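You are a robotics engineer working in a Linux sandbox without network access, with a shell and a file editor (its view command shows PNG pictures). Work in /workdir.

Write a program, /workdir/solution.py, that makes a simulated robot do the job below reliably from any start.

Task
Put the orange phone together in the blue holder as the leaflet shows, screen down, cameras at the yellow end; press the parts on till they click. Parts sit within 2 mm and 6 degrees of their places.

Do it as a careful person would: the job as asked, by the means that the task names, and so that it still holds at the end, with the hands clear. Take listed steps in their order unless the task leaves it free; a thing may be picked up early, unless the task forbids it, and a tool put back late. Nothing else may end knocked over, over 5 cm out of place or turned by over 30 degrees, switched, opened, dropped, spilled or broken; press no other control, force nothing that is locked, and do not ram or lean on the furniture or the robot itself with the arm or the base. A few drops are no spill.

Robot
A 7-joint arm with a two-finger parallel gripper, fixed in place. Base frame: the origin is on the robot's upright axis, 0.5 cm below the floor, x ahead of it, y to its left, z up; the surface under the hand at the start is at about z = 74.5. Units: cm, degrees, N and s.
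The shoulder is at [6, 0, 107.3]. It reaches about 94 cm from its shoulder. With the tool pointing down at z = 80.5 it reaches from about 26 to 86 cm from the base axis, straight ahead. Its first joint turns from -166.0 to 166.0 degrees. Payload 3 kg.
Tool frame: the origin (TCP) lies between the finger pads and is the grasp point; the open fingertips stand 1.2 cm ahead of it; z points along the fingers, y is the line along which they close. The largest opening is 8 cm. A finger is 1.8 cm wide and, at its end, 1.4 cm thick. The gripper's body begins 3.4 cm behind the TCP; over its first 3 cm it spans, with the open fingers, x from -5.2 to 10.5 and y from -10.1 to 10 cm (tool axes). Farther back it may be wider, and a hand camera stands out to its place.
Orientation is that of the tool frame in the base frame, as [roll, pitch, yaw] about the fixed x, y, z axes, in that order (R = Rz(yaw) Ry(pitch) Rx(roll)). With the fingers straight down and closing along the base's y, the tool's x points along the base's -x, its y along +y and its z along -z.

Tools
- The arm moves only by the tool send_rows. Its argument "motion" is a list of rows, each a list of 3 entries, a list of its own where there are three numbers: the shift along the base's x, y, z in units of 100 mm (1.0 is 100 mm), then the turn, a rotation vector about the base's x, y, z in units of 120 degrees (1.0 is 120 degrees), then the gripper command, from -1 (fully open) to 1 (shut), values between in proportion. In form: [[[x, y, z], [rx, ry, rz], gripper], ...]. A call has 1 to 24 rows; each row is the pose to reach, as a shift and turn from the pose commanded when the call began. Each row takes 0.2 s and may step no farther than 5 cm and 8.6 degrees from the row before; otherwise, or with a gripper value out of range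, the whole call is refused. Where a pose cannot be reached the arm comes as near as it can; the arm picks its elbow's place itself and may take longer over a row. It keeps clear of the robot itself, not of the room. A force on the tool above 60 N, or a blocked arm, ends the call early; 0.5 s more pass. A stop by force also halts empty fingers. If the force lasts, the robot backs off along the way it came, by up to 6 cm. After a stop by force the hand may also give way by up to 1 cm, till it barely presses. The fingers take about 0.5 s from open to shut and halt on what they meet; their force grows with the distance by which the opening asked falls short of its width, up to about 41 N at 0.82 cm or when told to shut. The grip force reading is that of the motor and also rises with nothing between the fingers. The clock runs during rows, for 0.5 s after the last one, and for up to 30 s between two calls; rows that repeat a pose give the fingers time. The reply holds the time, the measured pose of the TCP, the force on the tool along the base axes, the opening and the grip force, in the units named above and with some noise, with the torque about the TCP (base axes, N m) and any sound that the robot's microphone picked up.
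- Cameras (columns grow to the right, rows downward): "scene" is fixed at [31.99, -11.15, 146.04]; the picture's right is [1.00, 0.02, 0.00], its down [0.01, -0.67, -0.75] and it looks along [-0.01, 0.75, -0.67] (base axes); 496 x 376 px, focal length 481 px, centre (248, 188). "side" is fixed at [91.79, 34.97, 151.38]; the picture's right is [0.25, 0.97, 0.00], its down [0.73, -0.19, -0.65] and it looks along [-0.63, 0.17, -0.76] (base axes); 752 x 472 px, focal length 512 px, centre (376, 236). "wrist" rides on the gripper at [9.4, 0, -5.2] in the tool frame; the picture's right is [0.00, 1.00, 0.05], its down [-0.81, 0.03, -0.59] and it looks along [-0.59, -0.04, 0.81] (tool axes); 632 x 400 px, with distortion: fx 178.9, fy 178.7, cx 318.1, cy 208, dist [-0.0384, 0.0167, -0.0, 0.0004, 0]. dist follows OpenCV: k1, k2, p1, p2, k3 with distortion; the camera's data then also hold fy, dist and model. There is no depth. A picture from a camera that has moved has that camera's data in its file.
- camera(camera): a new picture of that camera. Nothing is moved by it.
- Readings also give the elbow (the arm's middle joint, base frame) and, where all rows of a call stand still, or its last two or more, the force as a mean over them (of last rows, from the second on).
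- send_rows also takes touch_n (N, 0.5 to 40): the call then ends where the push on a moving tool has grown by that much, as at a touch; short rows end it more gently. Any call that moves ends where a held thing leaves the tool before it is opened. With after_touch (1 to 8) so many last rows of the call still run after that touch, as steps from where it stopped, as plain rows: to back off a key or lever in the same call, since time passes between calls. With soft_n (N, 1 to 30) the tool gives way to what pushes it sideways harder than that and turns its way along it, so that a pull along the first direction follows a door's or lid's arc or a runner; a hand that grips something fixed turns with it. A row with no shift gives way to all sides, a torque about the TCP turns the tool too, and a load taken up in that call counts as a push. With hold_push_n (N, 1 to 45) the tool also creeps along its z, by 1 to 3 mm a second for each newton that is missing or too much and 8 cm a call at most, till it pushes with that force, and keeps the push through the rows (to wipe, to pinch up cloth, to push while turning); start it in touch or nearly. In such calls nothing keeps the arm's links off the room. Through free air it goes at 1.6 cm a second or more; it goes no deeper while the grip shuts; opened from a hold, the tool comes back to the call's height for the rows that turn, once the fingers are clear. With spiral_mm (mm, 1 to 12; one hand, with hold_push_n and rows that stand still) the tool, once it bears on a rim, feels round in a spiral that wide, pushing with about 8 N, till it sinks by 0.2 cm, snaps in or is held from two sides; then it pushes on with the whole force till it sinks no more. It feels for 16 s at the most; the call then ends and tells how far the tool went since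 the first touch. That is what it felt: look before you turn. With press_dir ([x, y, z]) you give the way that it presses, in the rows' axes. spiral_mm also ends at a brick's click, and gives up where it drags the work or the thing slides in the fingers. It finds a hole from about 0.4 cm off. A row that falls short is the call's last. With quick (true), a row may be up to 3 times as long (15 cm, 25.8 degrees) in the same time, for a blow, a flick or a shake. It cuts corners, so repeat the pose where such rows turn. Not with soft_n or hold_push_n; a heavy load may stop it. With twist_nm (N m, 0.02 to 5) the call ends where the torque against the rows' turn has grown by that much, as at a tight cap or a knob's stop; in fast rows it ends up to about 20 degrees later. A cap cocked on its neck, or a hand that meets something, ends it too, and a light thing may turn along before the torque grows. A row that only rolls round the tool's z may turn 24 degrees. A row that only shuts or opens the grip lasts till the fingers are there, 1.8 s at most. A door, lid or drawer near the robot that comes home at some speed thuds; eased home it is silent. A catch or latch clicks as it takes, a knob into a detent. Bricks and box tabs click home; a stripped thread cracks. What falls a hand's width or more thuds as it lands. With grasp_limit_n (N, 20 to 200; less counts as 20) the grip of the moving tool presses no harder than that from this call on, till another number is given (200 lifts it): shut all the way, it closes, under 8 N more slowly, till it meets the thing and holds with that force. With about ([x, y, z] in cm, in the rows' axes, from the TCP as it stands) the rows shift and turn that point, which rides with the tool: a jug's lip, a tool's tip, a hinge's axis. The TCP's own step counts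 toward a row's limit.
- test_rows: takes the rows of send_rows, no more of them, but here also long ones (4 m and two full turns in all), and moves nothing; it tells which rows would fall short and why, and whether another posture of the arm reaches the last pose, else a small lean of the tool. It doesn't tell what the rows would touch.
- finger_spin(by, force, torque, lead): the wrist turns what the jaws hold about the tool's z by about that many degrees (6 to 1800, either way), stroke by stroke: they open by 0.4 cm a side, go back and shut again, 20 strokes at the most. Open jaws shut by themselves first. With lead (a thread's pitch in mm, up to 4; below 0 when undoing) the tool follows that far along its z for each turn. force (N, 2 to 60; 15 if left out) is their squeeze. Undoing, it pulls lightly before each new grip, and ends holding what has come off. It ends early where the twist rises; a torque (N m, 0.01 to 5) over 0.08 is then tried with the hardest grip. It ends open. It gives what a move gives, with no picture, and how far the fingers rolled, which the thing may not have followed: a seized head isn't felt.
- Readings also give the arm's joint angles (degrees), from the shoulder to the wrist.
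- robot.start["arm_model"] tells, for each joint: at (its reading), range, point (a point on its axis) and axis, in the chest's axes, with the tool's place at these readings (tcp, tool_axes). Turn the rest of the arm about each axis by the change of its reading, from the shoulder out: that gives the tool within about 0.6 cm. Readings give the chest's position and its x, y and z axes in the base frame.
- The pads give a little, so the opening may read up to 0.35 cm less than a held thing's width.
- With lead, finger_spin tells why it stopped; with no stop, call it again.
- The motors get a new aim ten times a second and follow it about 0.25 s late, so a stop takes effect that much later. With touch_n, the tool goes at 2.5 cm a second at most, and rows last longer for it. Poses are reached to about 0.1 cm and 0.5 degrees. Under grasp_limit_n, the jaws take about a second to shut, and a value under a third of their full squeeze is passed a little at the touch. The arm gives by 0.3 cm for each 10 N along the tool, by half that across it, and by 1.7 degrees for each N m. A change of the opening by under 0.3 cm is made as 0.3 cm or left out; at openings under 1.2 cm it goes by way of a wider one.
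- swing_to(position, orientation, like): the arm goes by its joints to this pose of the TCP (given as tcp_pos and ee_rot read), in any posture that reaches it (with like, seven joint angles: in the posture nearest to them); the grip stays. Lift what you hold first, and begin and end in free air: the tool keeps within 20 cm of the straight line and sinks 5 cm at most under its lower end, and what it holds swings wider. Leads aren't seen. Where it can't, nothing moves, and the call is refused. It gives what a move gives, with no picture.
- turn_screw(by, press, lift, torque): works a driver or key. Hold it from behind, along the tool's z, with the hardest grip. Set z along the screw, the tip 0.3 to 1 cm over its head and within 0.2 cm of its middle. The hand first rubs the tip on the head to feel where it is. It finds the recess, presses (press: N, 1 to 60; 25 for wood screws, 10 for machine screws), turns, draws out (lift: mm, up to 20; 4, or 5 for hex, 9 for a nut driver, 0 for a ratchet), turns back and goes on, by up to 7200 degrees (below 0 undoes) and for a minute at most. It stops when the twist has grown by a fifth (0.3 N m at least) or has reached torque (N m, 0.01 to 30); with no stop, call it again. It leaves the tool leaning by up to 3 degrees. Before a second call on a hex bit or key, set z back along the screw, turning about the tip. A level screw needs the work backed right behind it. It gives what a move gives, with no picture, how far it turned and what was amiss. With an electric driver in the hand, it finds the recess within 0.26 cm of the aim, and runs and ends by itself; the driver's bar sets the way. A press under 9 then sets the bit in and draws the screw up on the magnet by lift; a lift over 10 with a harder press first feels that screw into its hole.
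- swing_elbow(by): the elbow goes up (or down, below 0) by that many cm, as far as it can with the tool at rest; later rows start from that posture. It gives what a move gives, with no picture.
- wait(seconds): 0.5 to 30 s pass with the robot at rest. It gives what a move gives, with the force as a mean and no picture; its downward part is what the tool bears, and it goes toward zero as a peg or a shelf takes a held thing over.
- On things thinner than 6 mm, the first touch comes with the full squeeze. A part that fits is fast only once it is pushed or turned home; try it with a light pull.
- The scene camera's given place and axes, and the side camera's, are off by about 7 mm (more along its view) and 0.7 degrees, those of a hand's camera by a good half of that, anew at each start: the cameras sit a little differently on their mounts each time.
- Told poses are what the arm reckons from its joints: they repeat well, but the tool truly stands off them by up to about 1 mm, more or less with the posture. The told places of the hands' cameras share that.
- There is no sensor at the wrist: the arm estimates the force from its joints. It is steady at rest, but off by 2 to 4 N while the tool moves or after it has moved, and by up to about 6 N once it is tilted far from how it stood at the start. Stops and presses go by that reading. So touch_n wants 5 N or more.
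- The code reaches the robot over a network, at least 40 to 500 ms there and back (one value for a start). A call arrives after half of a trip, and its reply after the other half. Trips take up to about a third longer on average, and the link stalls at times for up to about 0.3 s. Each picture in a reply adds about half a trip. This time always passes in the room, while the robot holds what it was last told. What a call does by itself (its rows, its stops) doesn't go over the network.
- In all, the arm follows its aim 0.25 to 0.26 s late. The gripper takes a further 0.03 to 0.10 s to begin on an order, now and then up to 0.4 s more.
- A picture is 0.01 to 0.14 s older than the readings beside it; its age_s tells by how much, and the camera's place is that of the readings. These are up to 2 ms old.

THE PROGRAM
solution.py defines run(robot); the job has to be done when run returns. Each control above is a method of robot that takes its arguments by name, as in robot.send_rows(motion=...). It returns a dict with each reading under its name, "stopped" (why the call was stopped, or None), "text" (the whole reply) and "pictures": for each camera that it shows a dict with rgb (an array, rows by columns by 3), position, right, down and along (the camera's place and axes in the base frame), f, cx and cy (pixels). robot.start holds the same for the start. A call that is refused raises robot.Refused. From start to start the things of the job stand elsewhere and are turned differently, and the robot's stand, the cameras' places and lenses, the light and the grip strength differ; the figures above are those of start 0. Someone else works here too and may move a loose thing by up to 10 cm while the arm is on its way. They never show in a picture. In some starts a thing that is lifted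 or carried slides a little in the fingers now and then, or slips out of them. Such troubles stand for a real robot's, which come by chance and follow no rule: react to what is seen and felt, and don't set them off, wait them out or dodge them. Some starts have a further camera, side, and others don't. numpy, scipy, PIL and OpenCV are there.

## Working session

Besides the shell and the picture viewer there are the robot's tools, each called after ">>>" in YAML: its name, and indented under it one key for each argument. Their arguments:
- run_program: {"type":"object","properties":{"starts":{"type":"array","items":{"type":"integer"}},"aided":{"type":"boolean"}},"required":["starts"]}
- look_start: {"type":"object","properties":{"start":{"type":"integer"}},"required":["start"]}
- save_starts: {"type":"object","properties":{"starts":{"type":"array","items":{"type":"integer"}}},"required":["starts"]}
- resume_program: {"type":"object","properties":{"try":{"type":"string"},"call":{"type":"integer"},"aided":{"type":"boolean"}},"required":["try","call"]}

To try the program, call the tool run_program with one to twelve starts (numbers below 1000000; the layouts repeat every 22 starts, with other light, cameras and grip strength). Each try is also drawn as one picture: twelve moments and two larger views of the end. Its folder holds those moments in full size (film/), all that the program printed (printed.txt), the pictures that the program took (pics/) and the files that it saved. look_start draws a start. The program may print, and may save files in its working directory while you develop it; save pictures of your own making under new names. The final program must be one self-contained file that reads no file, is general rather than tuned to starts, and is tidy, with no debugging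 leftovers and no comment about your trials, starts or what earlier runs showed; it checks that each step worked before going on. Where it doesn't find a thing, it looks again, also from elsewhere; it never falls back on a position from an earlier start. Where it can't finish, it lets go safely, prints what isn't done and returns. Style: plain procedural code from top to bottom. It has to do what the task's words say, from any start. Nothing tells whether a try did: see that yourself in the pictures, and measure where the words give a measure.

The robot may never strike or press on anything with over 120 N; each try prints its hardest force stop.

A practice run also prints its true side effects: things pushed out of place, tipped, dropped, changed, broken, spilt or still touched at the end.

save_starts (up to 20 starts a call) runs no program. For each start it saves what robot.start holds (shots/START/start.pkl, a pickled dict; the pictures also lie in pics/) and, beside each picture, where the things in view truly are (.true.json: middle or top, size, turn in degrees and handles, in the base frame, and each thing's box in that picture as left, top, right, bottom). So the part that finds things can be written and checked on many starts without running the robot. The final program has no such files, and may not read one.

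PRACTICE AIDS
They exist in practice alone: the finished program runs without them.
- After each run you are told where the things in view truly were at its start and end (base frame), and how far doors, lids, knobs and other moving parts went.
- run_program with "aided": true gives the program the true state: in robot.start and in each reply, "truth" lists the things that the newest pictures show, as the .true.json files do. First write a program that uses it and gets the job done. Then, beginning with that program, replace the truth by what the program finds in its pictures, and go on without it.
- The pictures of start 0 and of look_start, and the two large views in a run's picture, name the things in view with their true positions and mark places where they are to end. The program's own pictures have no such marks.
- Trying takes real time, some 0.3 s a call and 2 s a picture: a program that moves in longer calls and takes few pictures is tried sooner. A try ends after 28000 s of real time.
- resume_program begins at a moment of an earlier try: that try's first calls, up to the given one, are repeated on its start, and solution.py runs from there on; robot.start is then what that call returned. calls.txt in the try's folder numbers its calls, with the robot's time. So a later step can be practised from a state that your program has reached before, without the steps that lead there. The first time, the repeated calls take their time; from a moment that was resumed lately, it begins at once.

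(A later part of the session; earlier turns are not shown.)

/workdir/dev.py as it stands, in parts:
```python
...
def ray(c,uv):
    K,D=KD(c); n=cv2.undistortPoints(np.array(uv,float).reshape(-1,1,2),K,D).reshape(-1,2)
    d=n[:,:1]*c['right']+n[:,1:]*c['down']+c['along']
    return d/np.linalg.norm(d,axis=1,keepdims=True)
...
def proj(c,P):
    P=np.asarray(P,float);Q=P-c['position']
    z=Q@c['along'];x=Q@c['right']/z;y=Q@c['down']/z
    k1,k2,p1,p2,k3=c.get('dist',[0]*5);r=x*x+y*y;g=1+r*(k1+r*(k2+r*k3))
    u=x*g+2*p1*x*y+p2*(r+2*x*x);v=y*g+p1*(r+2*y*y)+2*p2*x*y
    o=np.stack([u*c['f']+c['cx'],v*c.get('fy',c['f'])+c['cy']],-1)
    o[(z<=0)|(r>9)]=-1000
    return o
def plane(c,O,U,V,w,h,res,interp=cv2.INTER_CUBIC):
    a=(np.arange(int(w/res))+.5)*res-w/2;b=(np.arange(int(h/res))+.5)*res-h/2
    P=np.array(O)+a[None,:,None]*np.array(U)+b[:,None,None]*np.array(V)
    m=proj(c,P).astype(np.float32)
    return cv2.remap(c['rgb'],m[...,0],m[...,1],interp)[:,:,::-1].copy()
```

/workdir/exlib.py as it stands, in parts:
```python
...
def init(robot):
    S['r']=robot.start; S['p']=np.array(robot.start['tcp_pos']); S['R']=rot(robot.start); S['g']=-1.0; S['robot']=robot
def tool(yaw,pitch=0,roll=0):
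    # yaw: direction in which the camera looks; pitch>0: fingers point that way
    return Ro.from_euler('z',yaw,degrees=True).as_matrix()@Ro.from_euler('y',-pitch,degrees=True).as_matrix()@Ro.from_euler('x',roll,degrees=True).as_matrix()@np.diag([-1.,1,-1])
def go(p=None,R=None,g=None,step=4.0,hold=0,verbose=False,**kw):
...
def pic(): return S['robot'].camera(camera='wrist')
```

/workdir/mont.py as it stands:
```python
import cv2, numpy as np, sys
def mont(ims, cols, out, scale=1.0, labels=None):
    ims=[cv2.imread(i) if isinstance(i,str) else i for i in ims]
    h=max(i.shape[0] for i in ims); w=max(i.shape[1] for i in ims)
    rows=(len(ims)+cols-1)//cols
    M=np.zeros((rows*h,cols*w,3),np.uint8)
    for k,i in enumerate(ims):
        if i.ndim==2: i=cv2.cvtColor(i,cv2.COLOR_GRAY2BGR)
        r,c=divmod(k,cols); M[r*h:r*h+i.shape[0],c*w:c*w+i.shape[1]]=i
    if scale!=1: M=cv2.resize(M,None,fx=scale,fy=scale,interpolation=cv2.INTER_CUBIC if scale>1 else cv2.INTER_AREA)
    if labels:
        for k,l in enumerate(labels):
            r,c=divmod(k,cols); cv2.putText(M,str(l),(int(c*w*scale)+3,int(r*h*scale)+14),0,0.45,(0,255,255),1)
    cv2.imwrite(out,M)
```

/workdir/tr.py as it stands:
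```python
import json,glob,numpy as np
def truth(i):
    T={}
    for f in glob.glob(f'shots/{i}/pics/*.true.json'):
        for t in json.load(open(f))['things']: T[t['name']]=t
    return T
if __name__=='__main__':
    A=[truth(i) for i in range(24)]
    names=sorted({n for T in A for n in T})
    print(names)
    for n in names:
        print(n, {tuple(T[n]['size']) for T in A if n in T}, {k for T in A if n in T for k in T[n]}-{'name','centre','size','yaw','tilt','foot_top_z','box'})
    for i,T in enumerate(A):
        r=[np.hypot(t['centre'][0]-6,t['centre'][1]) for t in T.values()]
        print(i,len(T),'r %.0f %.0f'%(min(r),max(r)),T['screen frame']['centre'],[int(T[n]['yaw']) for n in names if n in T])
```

View /workdir/v/a.png

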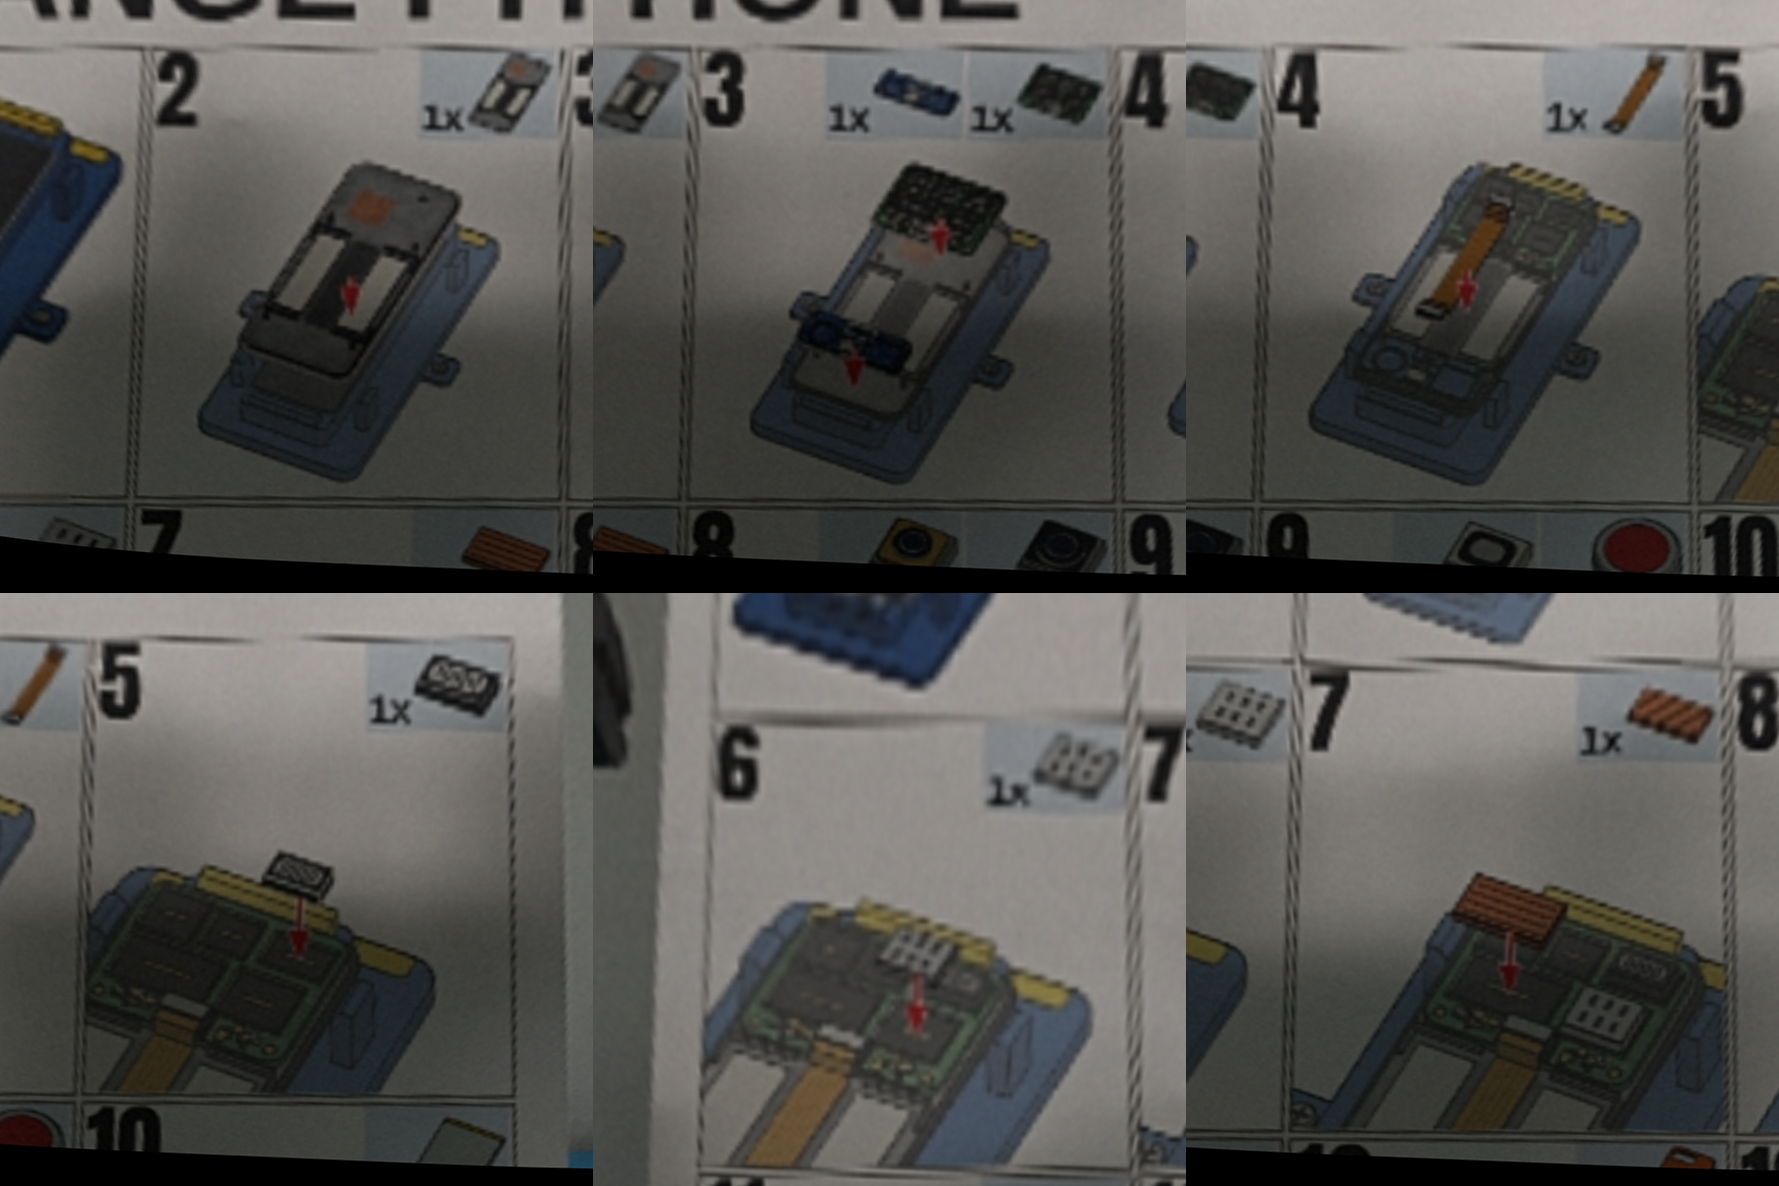

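View /workdir/v/b.png

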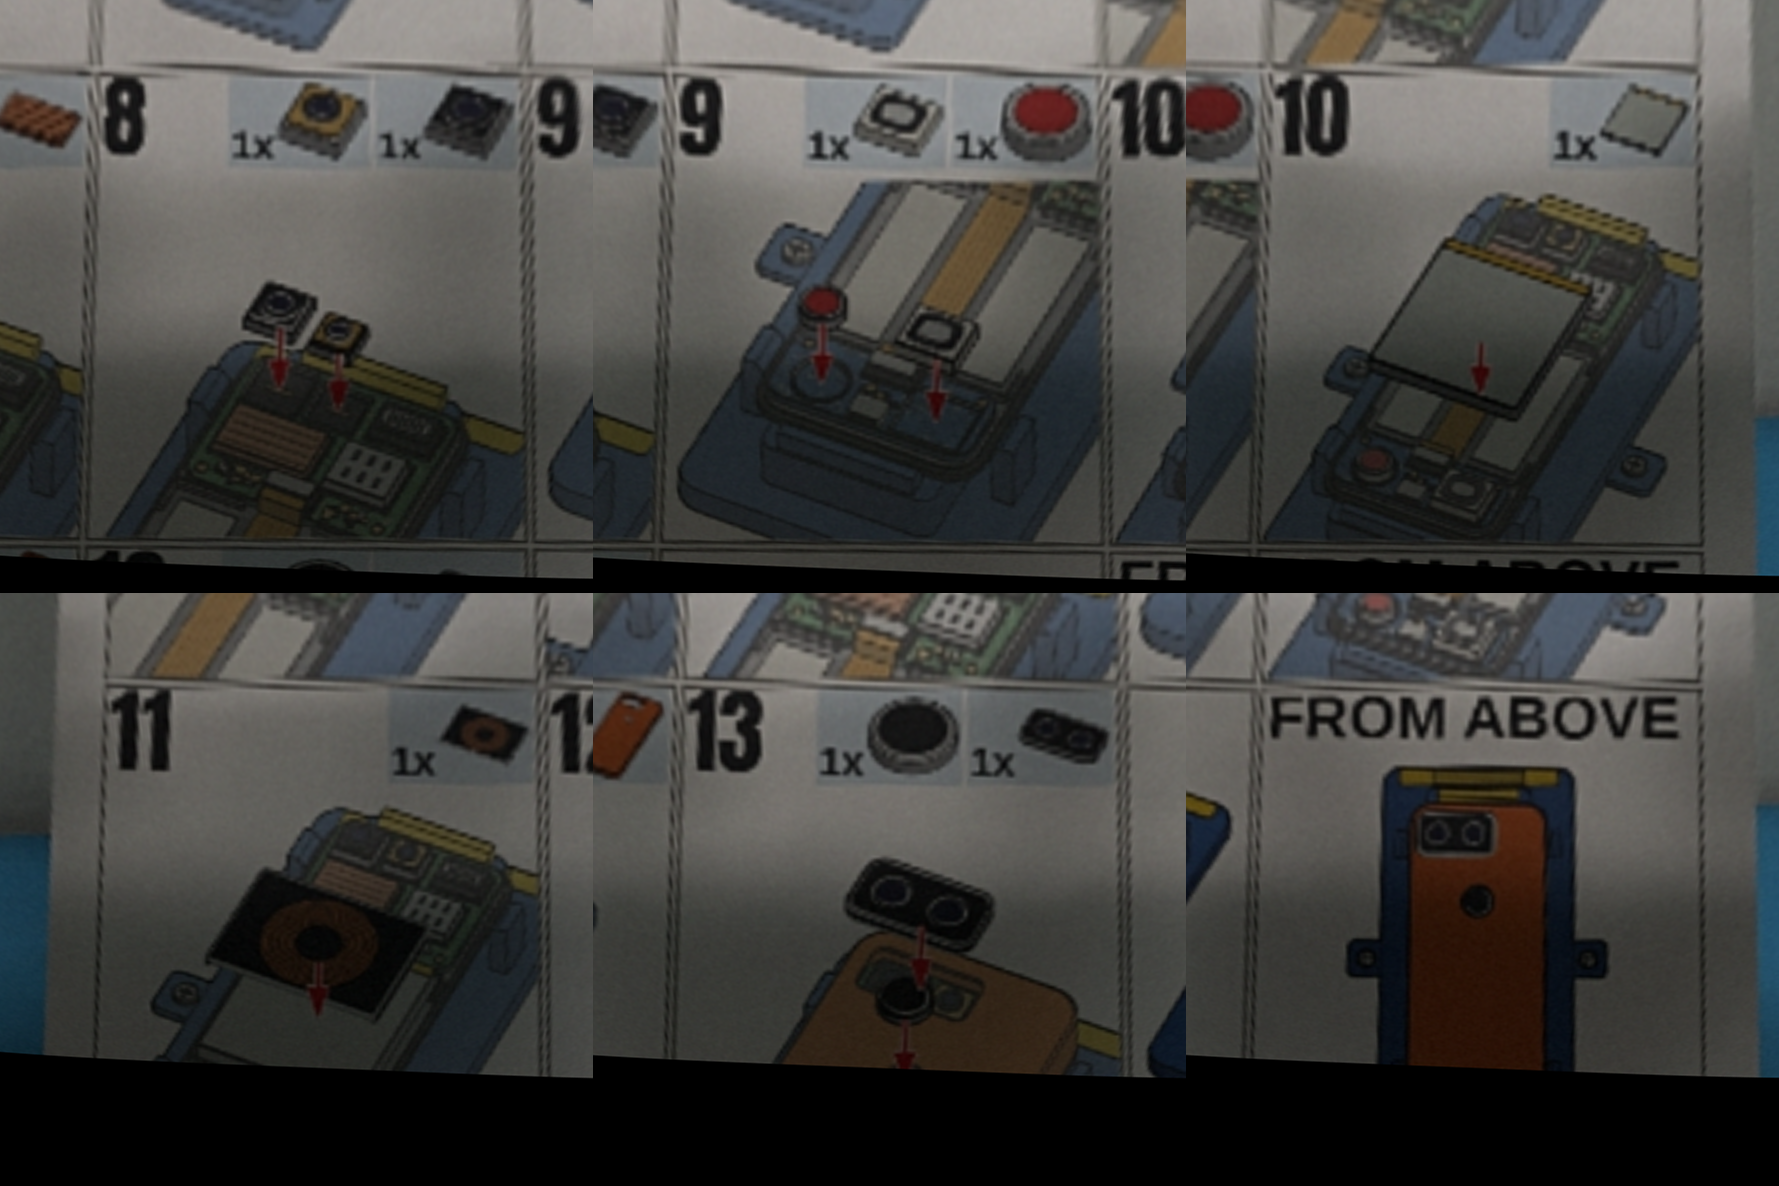

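```bash
cd /workdir; cat > ex1.py <<'E'
def run(robot):
    init(robot)
    T={t['name']:np.array(t['centre']) for t in robot.start['truth']}
    T['h0']=np.array([58.5,21.4,75]);T['h1']=np.array([64.1,21.7,75]);T['h2']=np.array([70,22.1,75])
    names=sorted(T,key=lambda n:T[n][1])
    log=[]
    for j,dy in enumerate((0,90,180)):
        for n in names[::-1 if j%2 else 1]:
            p=T[n]; yaw=np.degrees(np.arctan2(p[1],p[0]-6))+dy
            R=tool(yaw)
            for back in (2.5,8.5):
                q=p+R@np.array([back-9.4,0,0]); q[2]=77.9
                if not log: go(q+[0,0,3],R)
                r=go(q,R,hold=2); c=pic()['pictures']['wrist']; log.append((n,dy,back,c,r['tcp_pos'],r['ee_rot'],r['joint angles']))
    pickle.dump(log,open('views.pkl','wb'))
E
cat exlib.py ex1.py > solution.py; python3 -c "
from tr import truth
print([(i,truth(i)['screen frame']['size'][1]) for i in range(22)])"
```

```text
[(0, 14.4), (1, 13.8), (2, 14.4), (3, 12.7), (4, 12.8), (5, 13.2), (6, 13.8), (7, 14.5), (8, 12.7), (9, 14.5), (10, 13.7), (11, 14.6), (12, 13.4), (13, 13.9), (14, 12.9), (15, 14.0), (16, 12.8), (17, 13.7), (18, 14.1), (19, 12.6), (20, 14.6), (21, 14.1)]
```

>>> run_program:
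  starts: [23]
  aided: true

```text
start 23: the program ran to its end; ended at 205 s after 229 calls; force stops 0; side effects: none; picture: runs/006_start23/film.png
truly, at the start (base frame, cm): screen frame middle [64.8, 5.9, 75.2], turned -82.0 degrees; orange flex strip middle [51.4, 39.6, 75.1], turned 99.0 degrees; green main board middle [47.6, 32.5, 75.0], turned -108.0 degrees; blue charge board middle [57.1, 34.7, 75.1], turned 101.0 degrees; black earpiece middle [44.8, 43.7, 75.0], turned 99.0 degrees; silver memory module middle [43.9, 48.9, 75.0], turned 99.0 degrees; copper heat spreader middle [43.1, 53.9, 74.9], turned -81.0 degrees; large black camera middle [54.8, 56.2, 75.1], turned 111.0 degrees; small gold camera middle [49.7, 49.9, 75.1], turned 99.0 degrees; round vibration motor middle [48.8, 55.1, 75.0], turned 99.0 degrees; white loudspeaker middle [56.4, 45.6, 75.0], turned 99.0 degrees; yellow-edged battery middle [62.0, -6.1, 75.1], turned 98.0 degrees; charging coil middle [71.3, -5.4, 75.0], turned -71.0 degrees; orange back shell middle [67.3, -15.5, 75.2], turned -79.0 degrees; lens cover middle [55.5, 51.4, 75.0], turned 116.0 degrees; round fingerprint reader middle [50.7, 44.7, 75.0], turned -75.0 degrees
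truly, at the end (base frame, cm): screen frame middle [64.8, 5.9, 75.2], turned -82.0 degrees; orange flex strip middle [51.4, 39.6, 75.1], turned 99.0 degrees; green main board middle [47.6, 32.5, 75.0], turned -108.0 degrees; blue charge board middle [57.1, 34.7, 75.1], turned 101.0 degrees; black earpiece middle [44.8, 43.7, 75.0], turned 99.0 degrees; silver memory module middle [43.9, 48.9, 75.0], turned 99.0 degrees; copper heat spreader middle [43.1, 53.9, 74.9], turned -81.0 degrees; large black camera middle [54.8, 56.2, 75.1], turned 111.0 degrees; small gold camera middle [49.7, 49.9, 75.1], turned 99.0 degrees; round vibration motor middle [48.8, 55.1, 75.0], turned 99.0 degrees; white loudspeaker middle [56.4, 45.6, 75.0], turned 99.0 degrees; yellow-edged battery middle [62.0, -6.1, 75.1], turned 98.0 degrees; charging coil middle [71.3, -5.4, 75.0], turned -71.0 degrees; orange back shell middle [67.3, -15.5, 75.2], turned -79.0 degrees; lens cover middle [55.5, 51.4, 75.0], turned 116.0 degrees; round fingerprint reader middle [50.7, 44.7, 75.0], turned -75.0 degrees
stopped None
```

```bash
cd /workdir; ls runs/006_start23; cat > a.py <<'E'
from dev import *
L=pickle.load(open(glob.glob('runs/006_start23/**/views.pkl',recursive=True)[0],'rb'))
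D={(l[0],l[1],l[2]):l[3] for l in L}
mont([D[k]['rgb'][:,:,::-1] for k in [('h1',90,8.5),('h0',0,8.5),('green main board',0,8.5),('small gold camera',0,8.5),('screen frame',90,8.5),('charging coil',90,8.5)]],2,'v/a.png',1.5)
E
python3 a.py
```

```text
calls.txt
film
film.png
pics
printed.txt
solution.py
views.pkl
```

View /workdir/v/a.png

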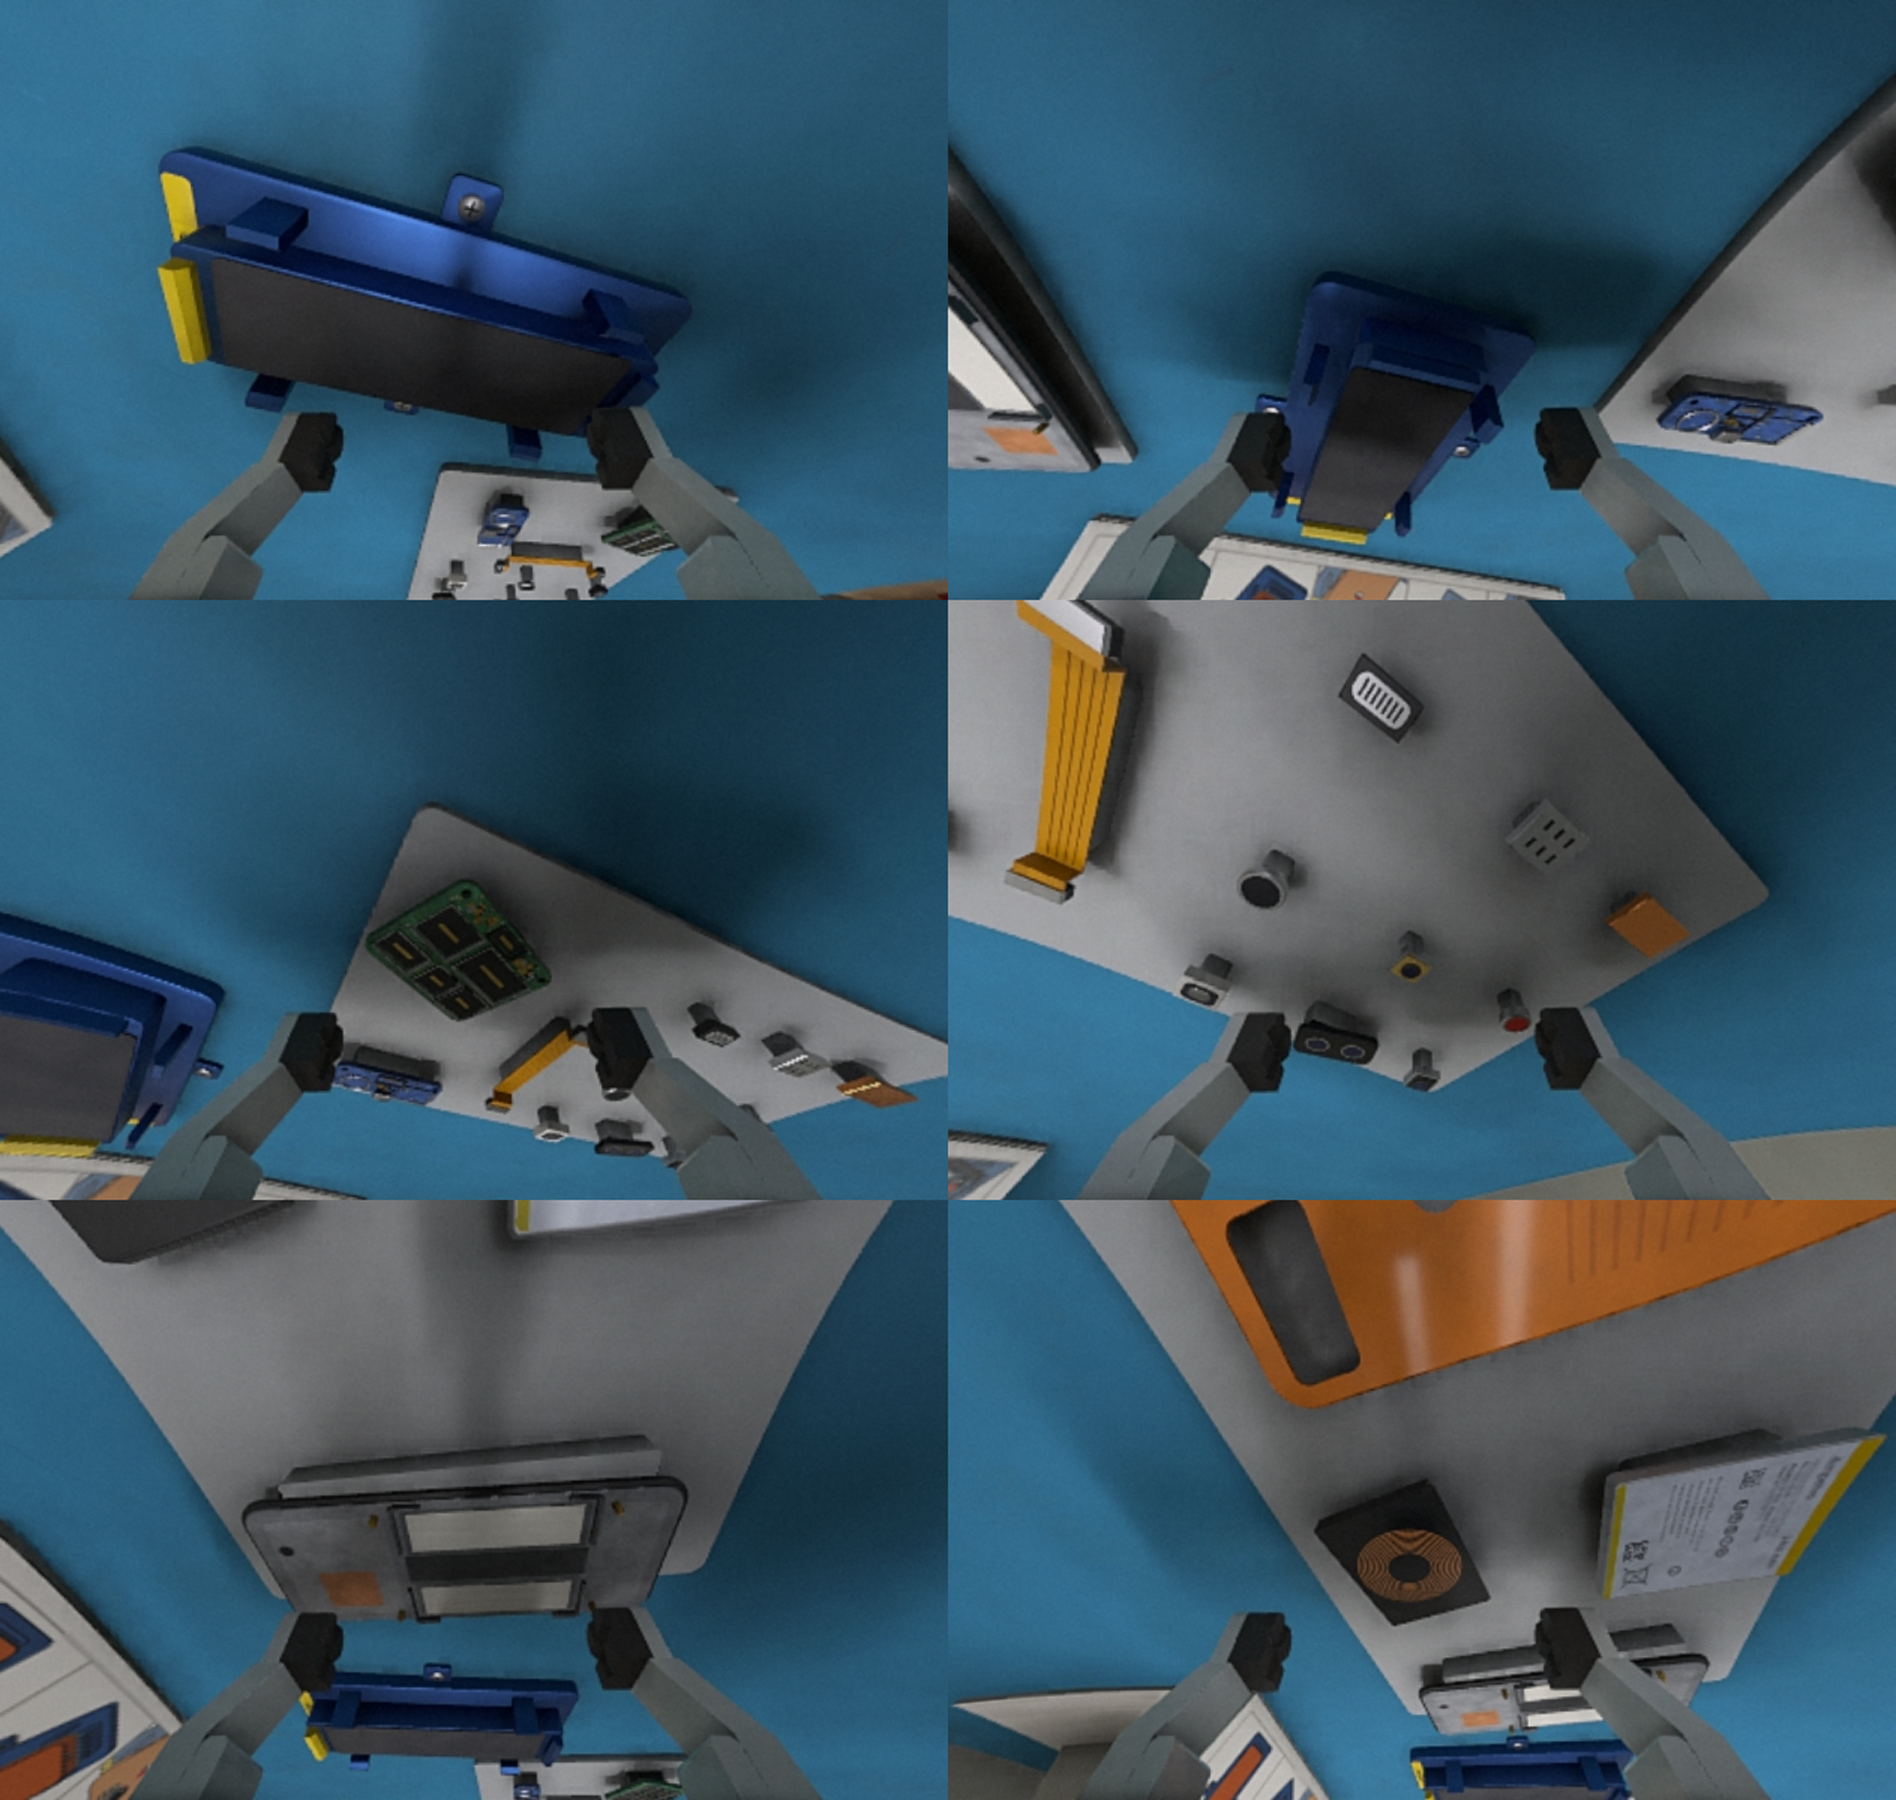

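```bash
cd /workdir; cat > ba.py <<'E'
from dev import *
from scipy.optimize import least_squares
from scipy.spatial.transform import Rotation as Ro
import sys
def axes(c): 
    M=np.stack([c['right'],c['down'],c['along']],1);u,_,v=np.linalg.svd(M);return u@v
def fix(c,x):
    M=axes(c);M2=M@Ro.from_rotvec(np.radians(x[3:6])).as_matrix()
    d=dict(c,position=c['position']+M@x[:3],right=M2[:,0],down=M2[:,1],along=M2[:,2])
    if len(x)>6: d.update(f=c['f']*(1+x[6]/100),fy=c['fy']*(1+x[7]/100),cx=c['cx']+x[8],cy=c['cy']+x[9],dist=c['dist']+[x[10]/100,x[11]/100,0,0,0])
    return d
def feats(c,z):
    res=0.04;O=c['position']+c['along']*(z-c['position'][2])/c['along'][2]
    im=plane(c,O,[1,0,0],[0,-1,0],24,24,res)
    g=cv2.cvtColor(im,cv2.COLOR_BGR2GRAY)
    k,d=cv2.SIFT_create(contrastThreshold=0.015).detectAndCompute(g,None)
    p=np.array([q.pt for q in k]);P=O+np.c_[(p[:,0]+.25)*res-12,-((p[:,1]+.25)*res-12),0*p[:,0]]
    uv=proj(c,P);ok=(uv[:,0]>8)&(uv[:,0]<624)&(uv[:,1]>8)&(uv[:,1]<265)&(np.array([q.size for q in k])<12)
    return P[ok],uv[ok],d[ok]
if __name__=='__main__':
    L=pickle.load(open(sys.argv[1],'rb'));C=[l[3] for l in L]
    F=[feats(c,float(sys.argv[2])) for c in C];M=[]
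    bf=cv2.BFMatcher()
    for i in range(len(C)):
        for j in range(i):
            if np.linalg.norm(F[i][0].mean(0)-F[j][0].mean(0))>8: continue
            m=[a for a,b in bf.knnMatch(F[i][2],F[j][2],k=2) if a.distance<0.6*b.distance and np.linalg.norm(F[i][0][a.queryIdx]-F[j][0][a.trainIdx])<2]
            if len(m)>5: M.append((i,j,F[i][1][[a.queryIdx for a in m]],F[j][1][[a.trainIdx for a in m]]))
    print(len(M),sum(len(m[2]) for m in M))
    def res(x):
        D=[fix(c,x) for c in C];o=[]
        for i,j,a,b in M:
            n=np.cross(ray(D[i],a),ray(D[j],b));o.append(n@(D[i]['position']-D[j]['position'])/np.maximum(np.linalg.norm(n,axis=1),.1))
        return np.concatenate(o)
    x=np.zeros(6)
    for s in (0.2,0.02): x=least_squares(res,x,loss='cauchy',f_scale=s).x;print(x.round(3),np.median(abs(res(x))))
    y=least_squares(res,np.r_[x,np.zeros(6)],loss='cauchy',f_scale=s).x;print(y.round(3),np.median(abs(res(y))))
    np.save(sys.argv[1]+'.cal.npy',y)
E
time python3 ba.py runs/006_start23/views.pkl 75.2
```

```text
158 1657
[-0.021 -0.157  0.736 -1.227  0.243 -0.087] 0.02662131740874314
[-0.008 -0.074  0.674 -1.023  0.166 -0.106] 0.02513392112537614
[-0.059 -0.219  1.053  0.338  0.174 -0.075 -2.819 -2.446 -1.417 -6.784
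  0.602 -0.501] 0.02387631992409917
real	0m8.385s
user	0m12.060s
sys	0m0.465s
```

```bash
cd /workdir; cat > a.py <<'E'
from ba import *
from tr import truth
L=pickle.load(open('runs/006_start23/views.pkl','rb'))
D={(l[0],l[1],l[2]):l[3] for l in L}
T=truth(23)
def gam(im): return (255*np.clip(im/255.*1.3,0,1)**0.7).astype(np.uint8)
def view(n,dy,back,w,h,res,dz=0):
    t=T[n];a=np.radians(t['yaw']);U=np.array([np.cos(a),np.sin(a),0]);V=np.array([np.sin(a),-np.cos(a),0])
    return gam(plane(D[n,dy,back],t['centre'][:2]+[t['foot_top_z'][1]+dz],U,V,w,h,res))
if __name__=='__main__':
    sm=['black earpiece','copper heat spreader','large black camera','lens cover','round fingerprint reader','round vibration motor','silver memory module','small gold camera','white loudspeaker']
    mont([view(n,dy,b,4.2,4.2,0.02) for dy,b in [(0,2.5),(90,2.5),(180,2.5),(0,8.5),(90,8.5)] for n in sm],9,'v/a.png')
    mont([view(n,dy,b,7,7,0.015,-.1) for dy,b in [(0,2.5),(90,2.5),(180,8.5)] for n in ['green main board','blue charge board','charging coil','yellow-edged battery']],4,'v/b.png')
E
python3 a.py
```

```text
(no output)
```

View /workdir/v/a.png

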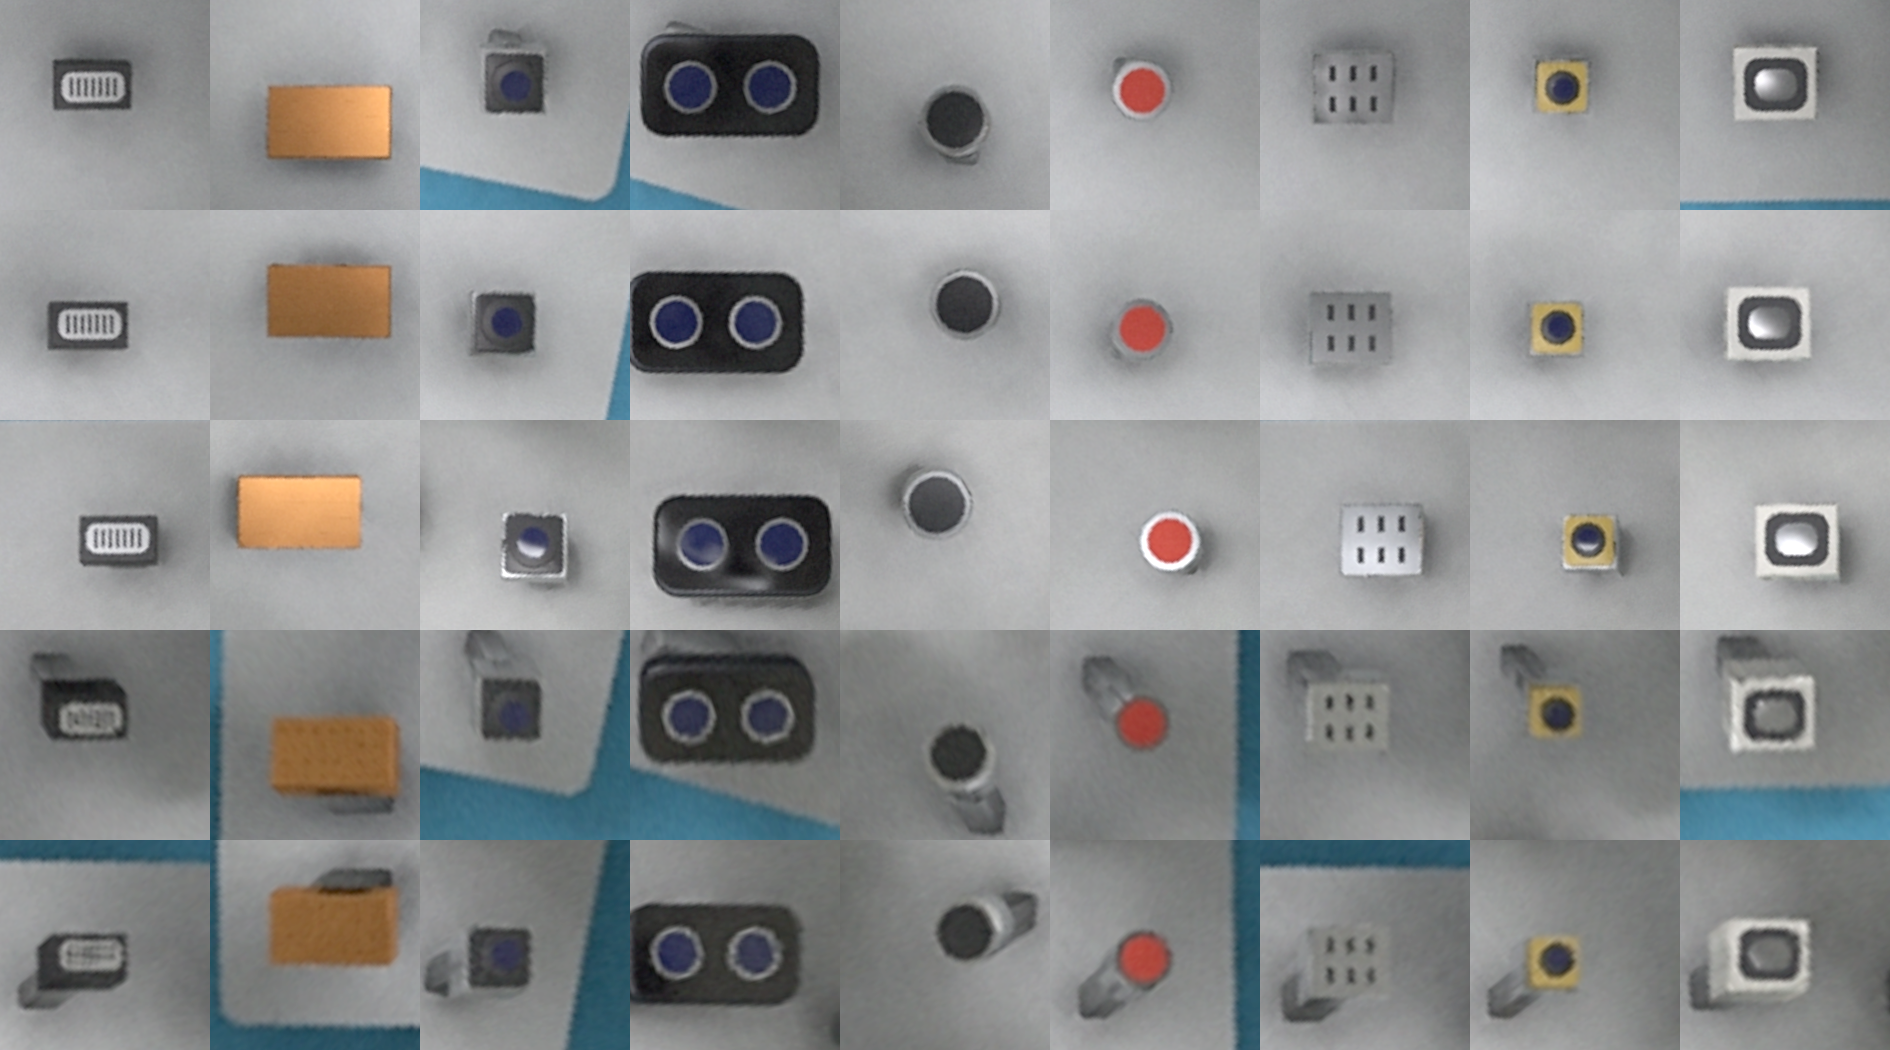

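View /workdir/v/b.png

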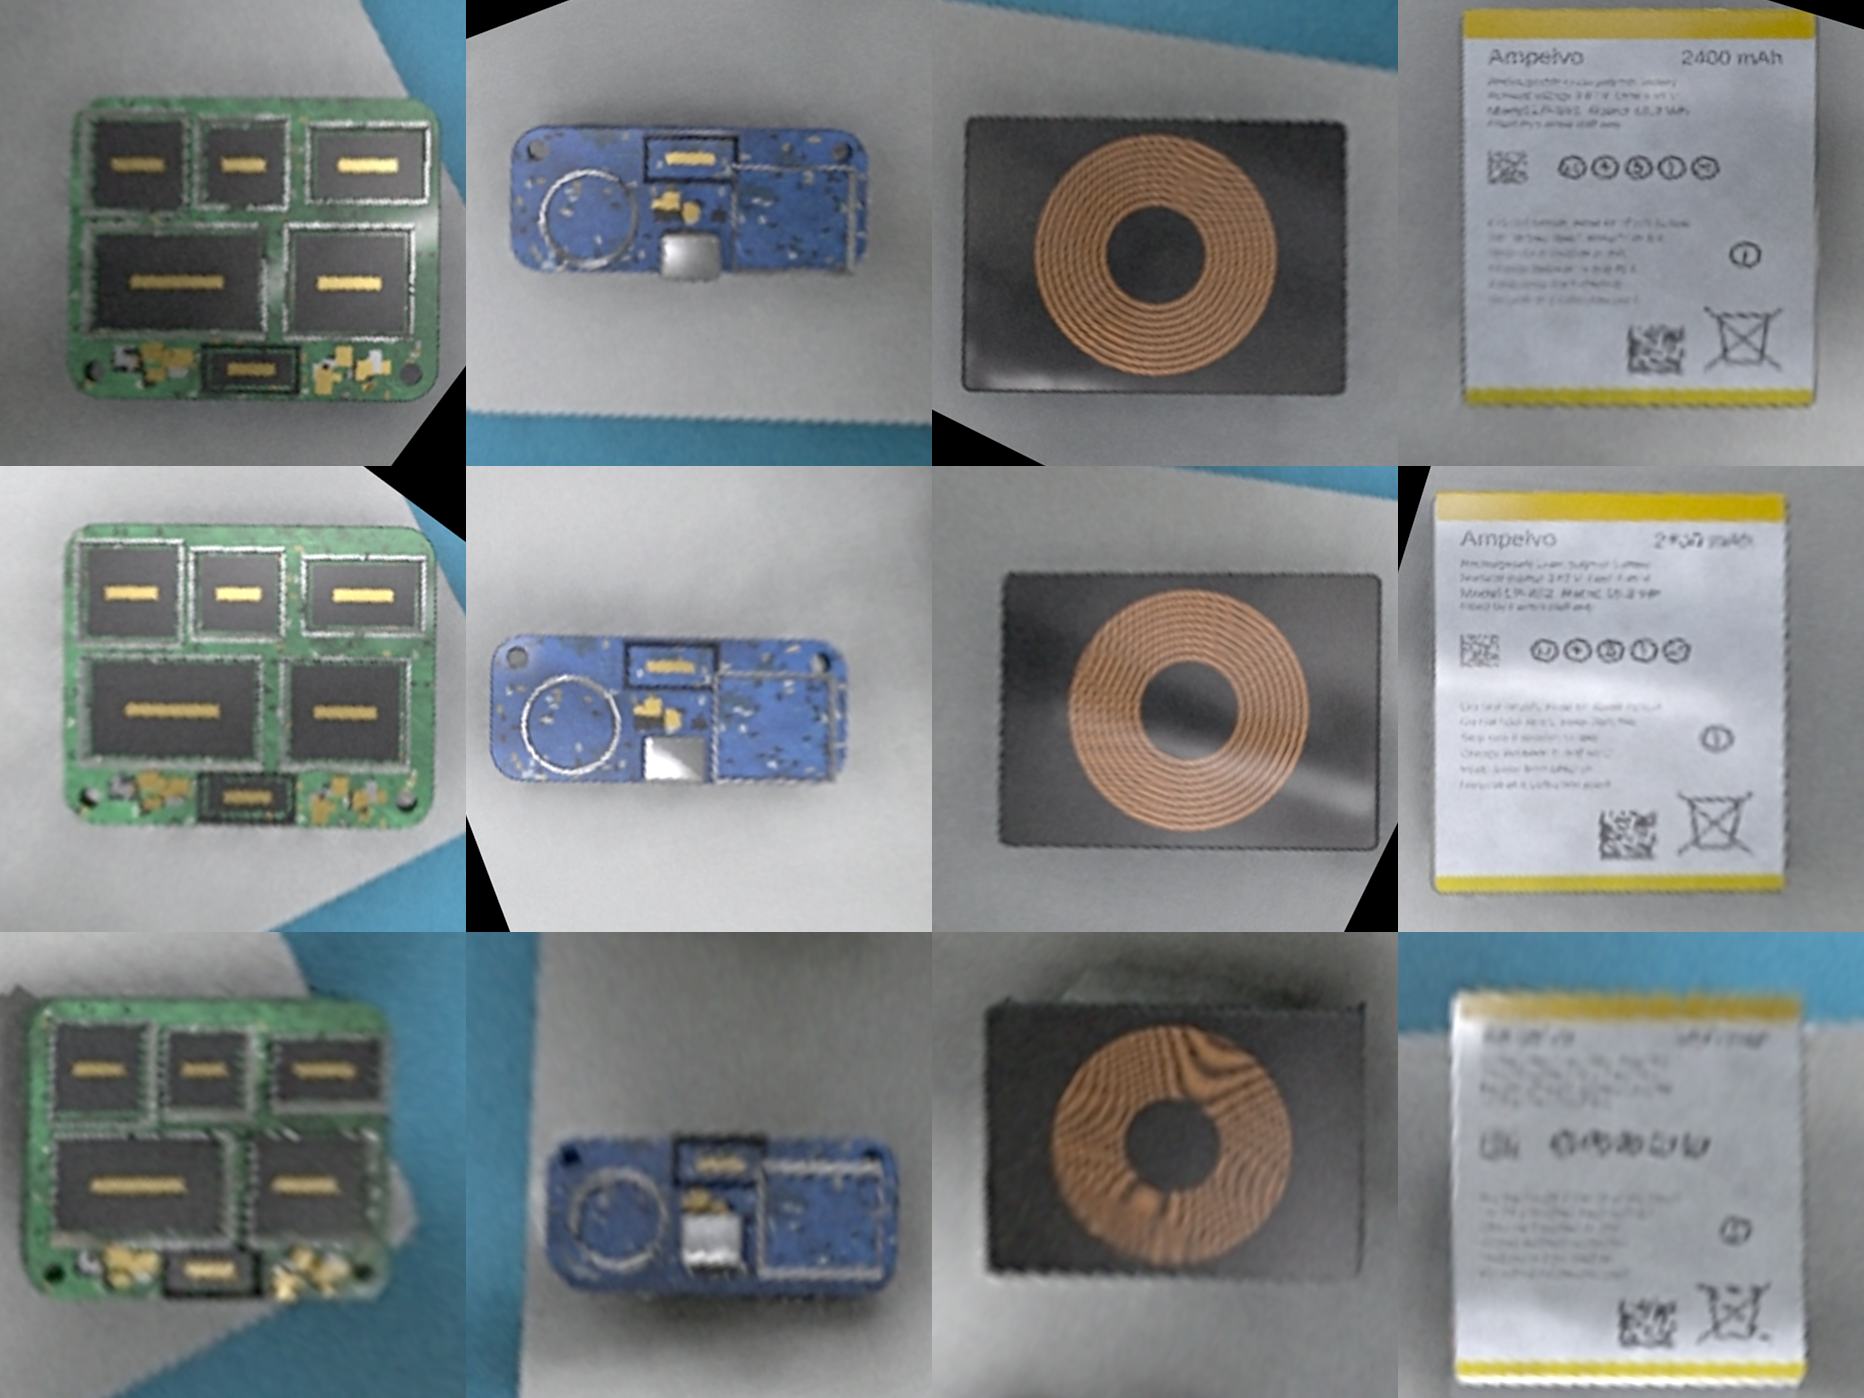

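```bash
cd /workdir; cat > b.py <<'E'
from a import *
# calibrate against the true middles of the small parts (symmetry centres)
sm=['black earpiece','round fingerprint reader','round vibration motor','silver memory module','white loudspeaker','lens cover','copper heat spreader']
obs=[]
for n in sm:
    t=T[n];a=np.radians(t['yaw']);U=np.array([np.cos(a),np.sin(a),0]);V=np.array([np.sin(a),-np.cos(a),0]);O=np.array(t['centre'][:2]+[t['foot_top_z'][1]])
    ref=view(n,0,2.5,5,5,0.02).astype(np.float32)
    w,h=[int(s/0.02/2*(.85 if n[0]!='c' else 1.2)) for s in t['size'][:2]]
    best=max((cv2.matchTemplate(ref[y-h:y+h,x-w:x+w],ref[y-h:y+h,x-w:x+w][::-1,::-1].copy(),cv2.TM_CCOEFF_NORMED)[0,0],x,y) for x in range(95,155) for y in range(95,155))
    _,x,y=best;tp=ref[y-h:y+h,x-w:x+w];tp=(tp+tp[::-1,::-1])/2
    for dy in (0,90,180):
        for b in (2.5,8.5):
            m=cv2.matchTemplate(view(n,dy,b,5,5,0.02).astype(np.float32),tp,cv2.TM_CCOEFF_NORMED);_,s,_,(x,y)=cv2.minMaxLoc(m)
            obs.append((sm.index(n),D[n,dy,b],proj(D[n,dy,b],[O+U*((x+w)*.02-2.5)+V*((y+h)*.02-2.5)])[0],O))
def res(x):
    return np.concatenate([proj(fix(c,x[:6]),[O+x[6+3*i:9+3*i]])[0]-uv for i,c,uv,O in obs]+[x[6:]*3])
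r=least_squares(res,np.zeros(6+3*len(sm)),loss='soft_l1');print(r.x[:6].round(3),r.x[6:].reshape(-1,3).round(3),res(r.x)[:-21].std());print(res(r.x)[:-21].reshape(7,-1).round(1))
np.save('runs/006_start23/cal.npy',r.x[:6])
for k in D: D[k]=fix(D[k],r.x[:6])
for h in ('h0','h1','h2'): T[h]=dict(centre=[64.2,21.7],yaw=-85,foot_top_z=[0,75.4])
mont([view(n,dy,b,7.5,16,0.02,dz) for n,dy,b,dz in [('screen frame',90,2.5,-.4),('screen frame',90,8.5,-.4),('orange back shell',90,2.5,0),('orange flex strip',90,2.5,0),('orange flex strip',90,8.5,0)]],5,'v/a.png')
mont([view(n,dy,b,11,20,0.025,dz) for n,dy,b,dz in [('h1',90,2.5,0),('h0',0,2.5,0),('h2',180,2.5,0),('h1',90,8.5,0)]],5,'v/b.png')
E
python3 b.py
```

```text
[  2.368   7.929   1.883  40.347 -12.043  -3.285] [[-0.041  0.009  0.102]
 [ 0.049 -0.01   0.038]
 [ 0.025  0.043  0.101]
 [-0.006  0.054  0.134]
 [-0.054  0.058 -0.061]
 [ 0.017  0.029  0.054]
 [ 0.168 -0.185 -1.306]] 2.3169926473114444
[[  0.2  -0.    0.2  -0.6  -1.   -0.2  -0.6   0.2   0.4   0.5   0.1   0.2]
 [ -0.3  -1.5  -0.1   1.3   0.    1.1  -0.7  -0.2   0.4   1.2  -0.2  -0. ]
 [ -0.7  -1.2   0.4   1.2   0.2   0.5   1.1  -0.3   0.1  -0.   -0.1  -1. ]
 [ -0.3  -0.4  -0.3   1.3   0.5   0.3  -0.5   1.7   0.6   0.9   0.2  -0.1]
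 [ -0.   -0.8   0.3  -0.9  -0.1   0.1   0.   -0.1   0.3  -0.3   0.   -1.8]
 [ -0.4  -0.6  -0.3  -0.4  -0.    0.9  -0.3   1.1   1.   -0.1   0.1  -0.5]
 [-12.2  -0.9   0.3   0.3  15.1   0.1  -0.5   0.8  -2.4   0.2   2.2  -5.2]]
```

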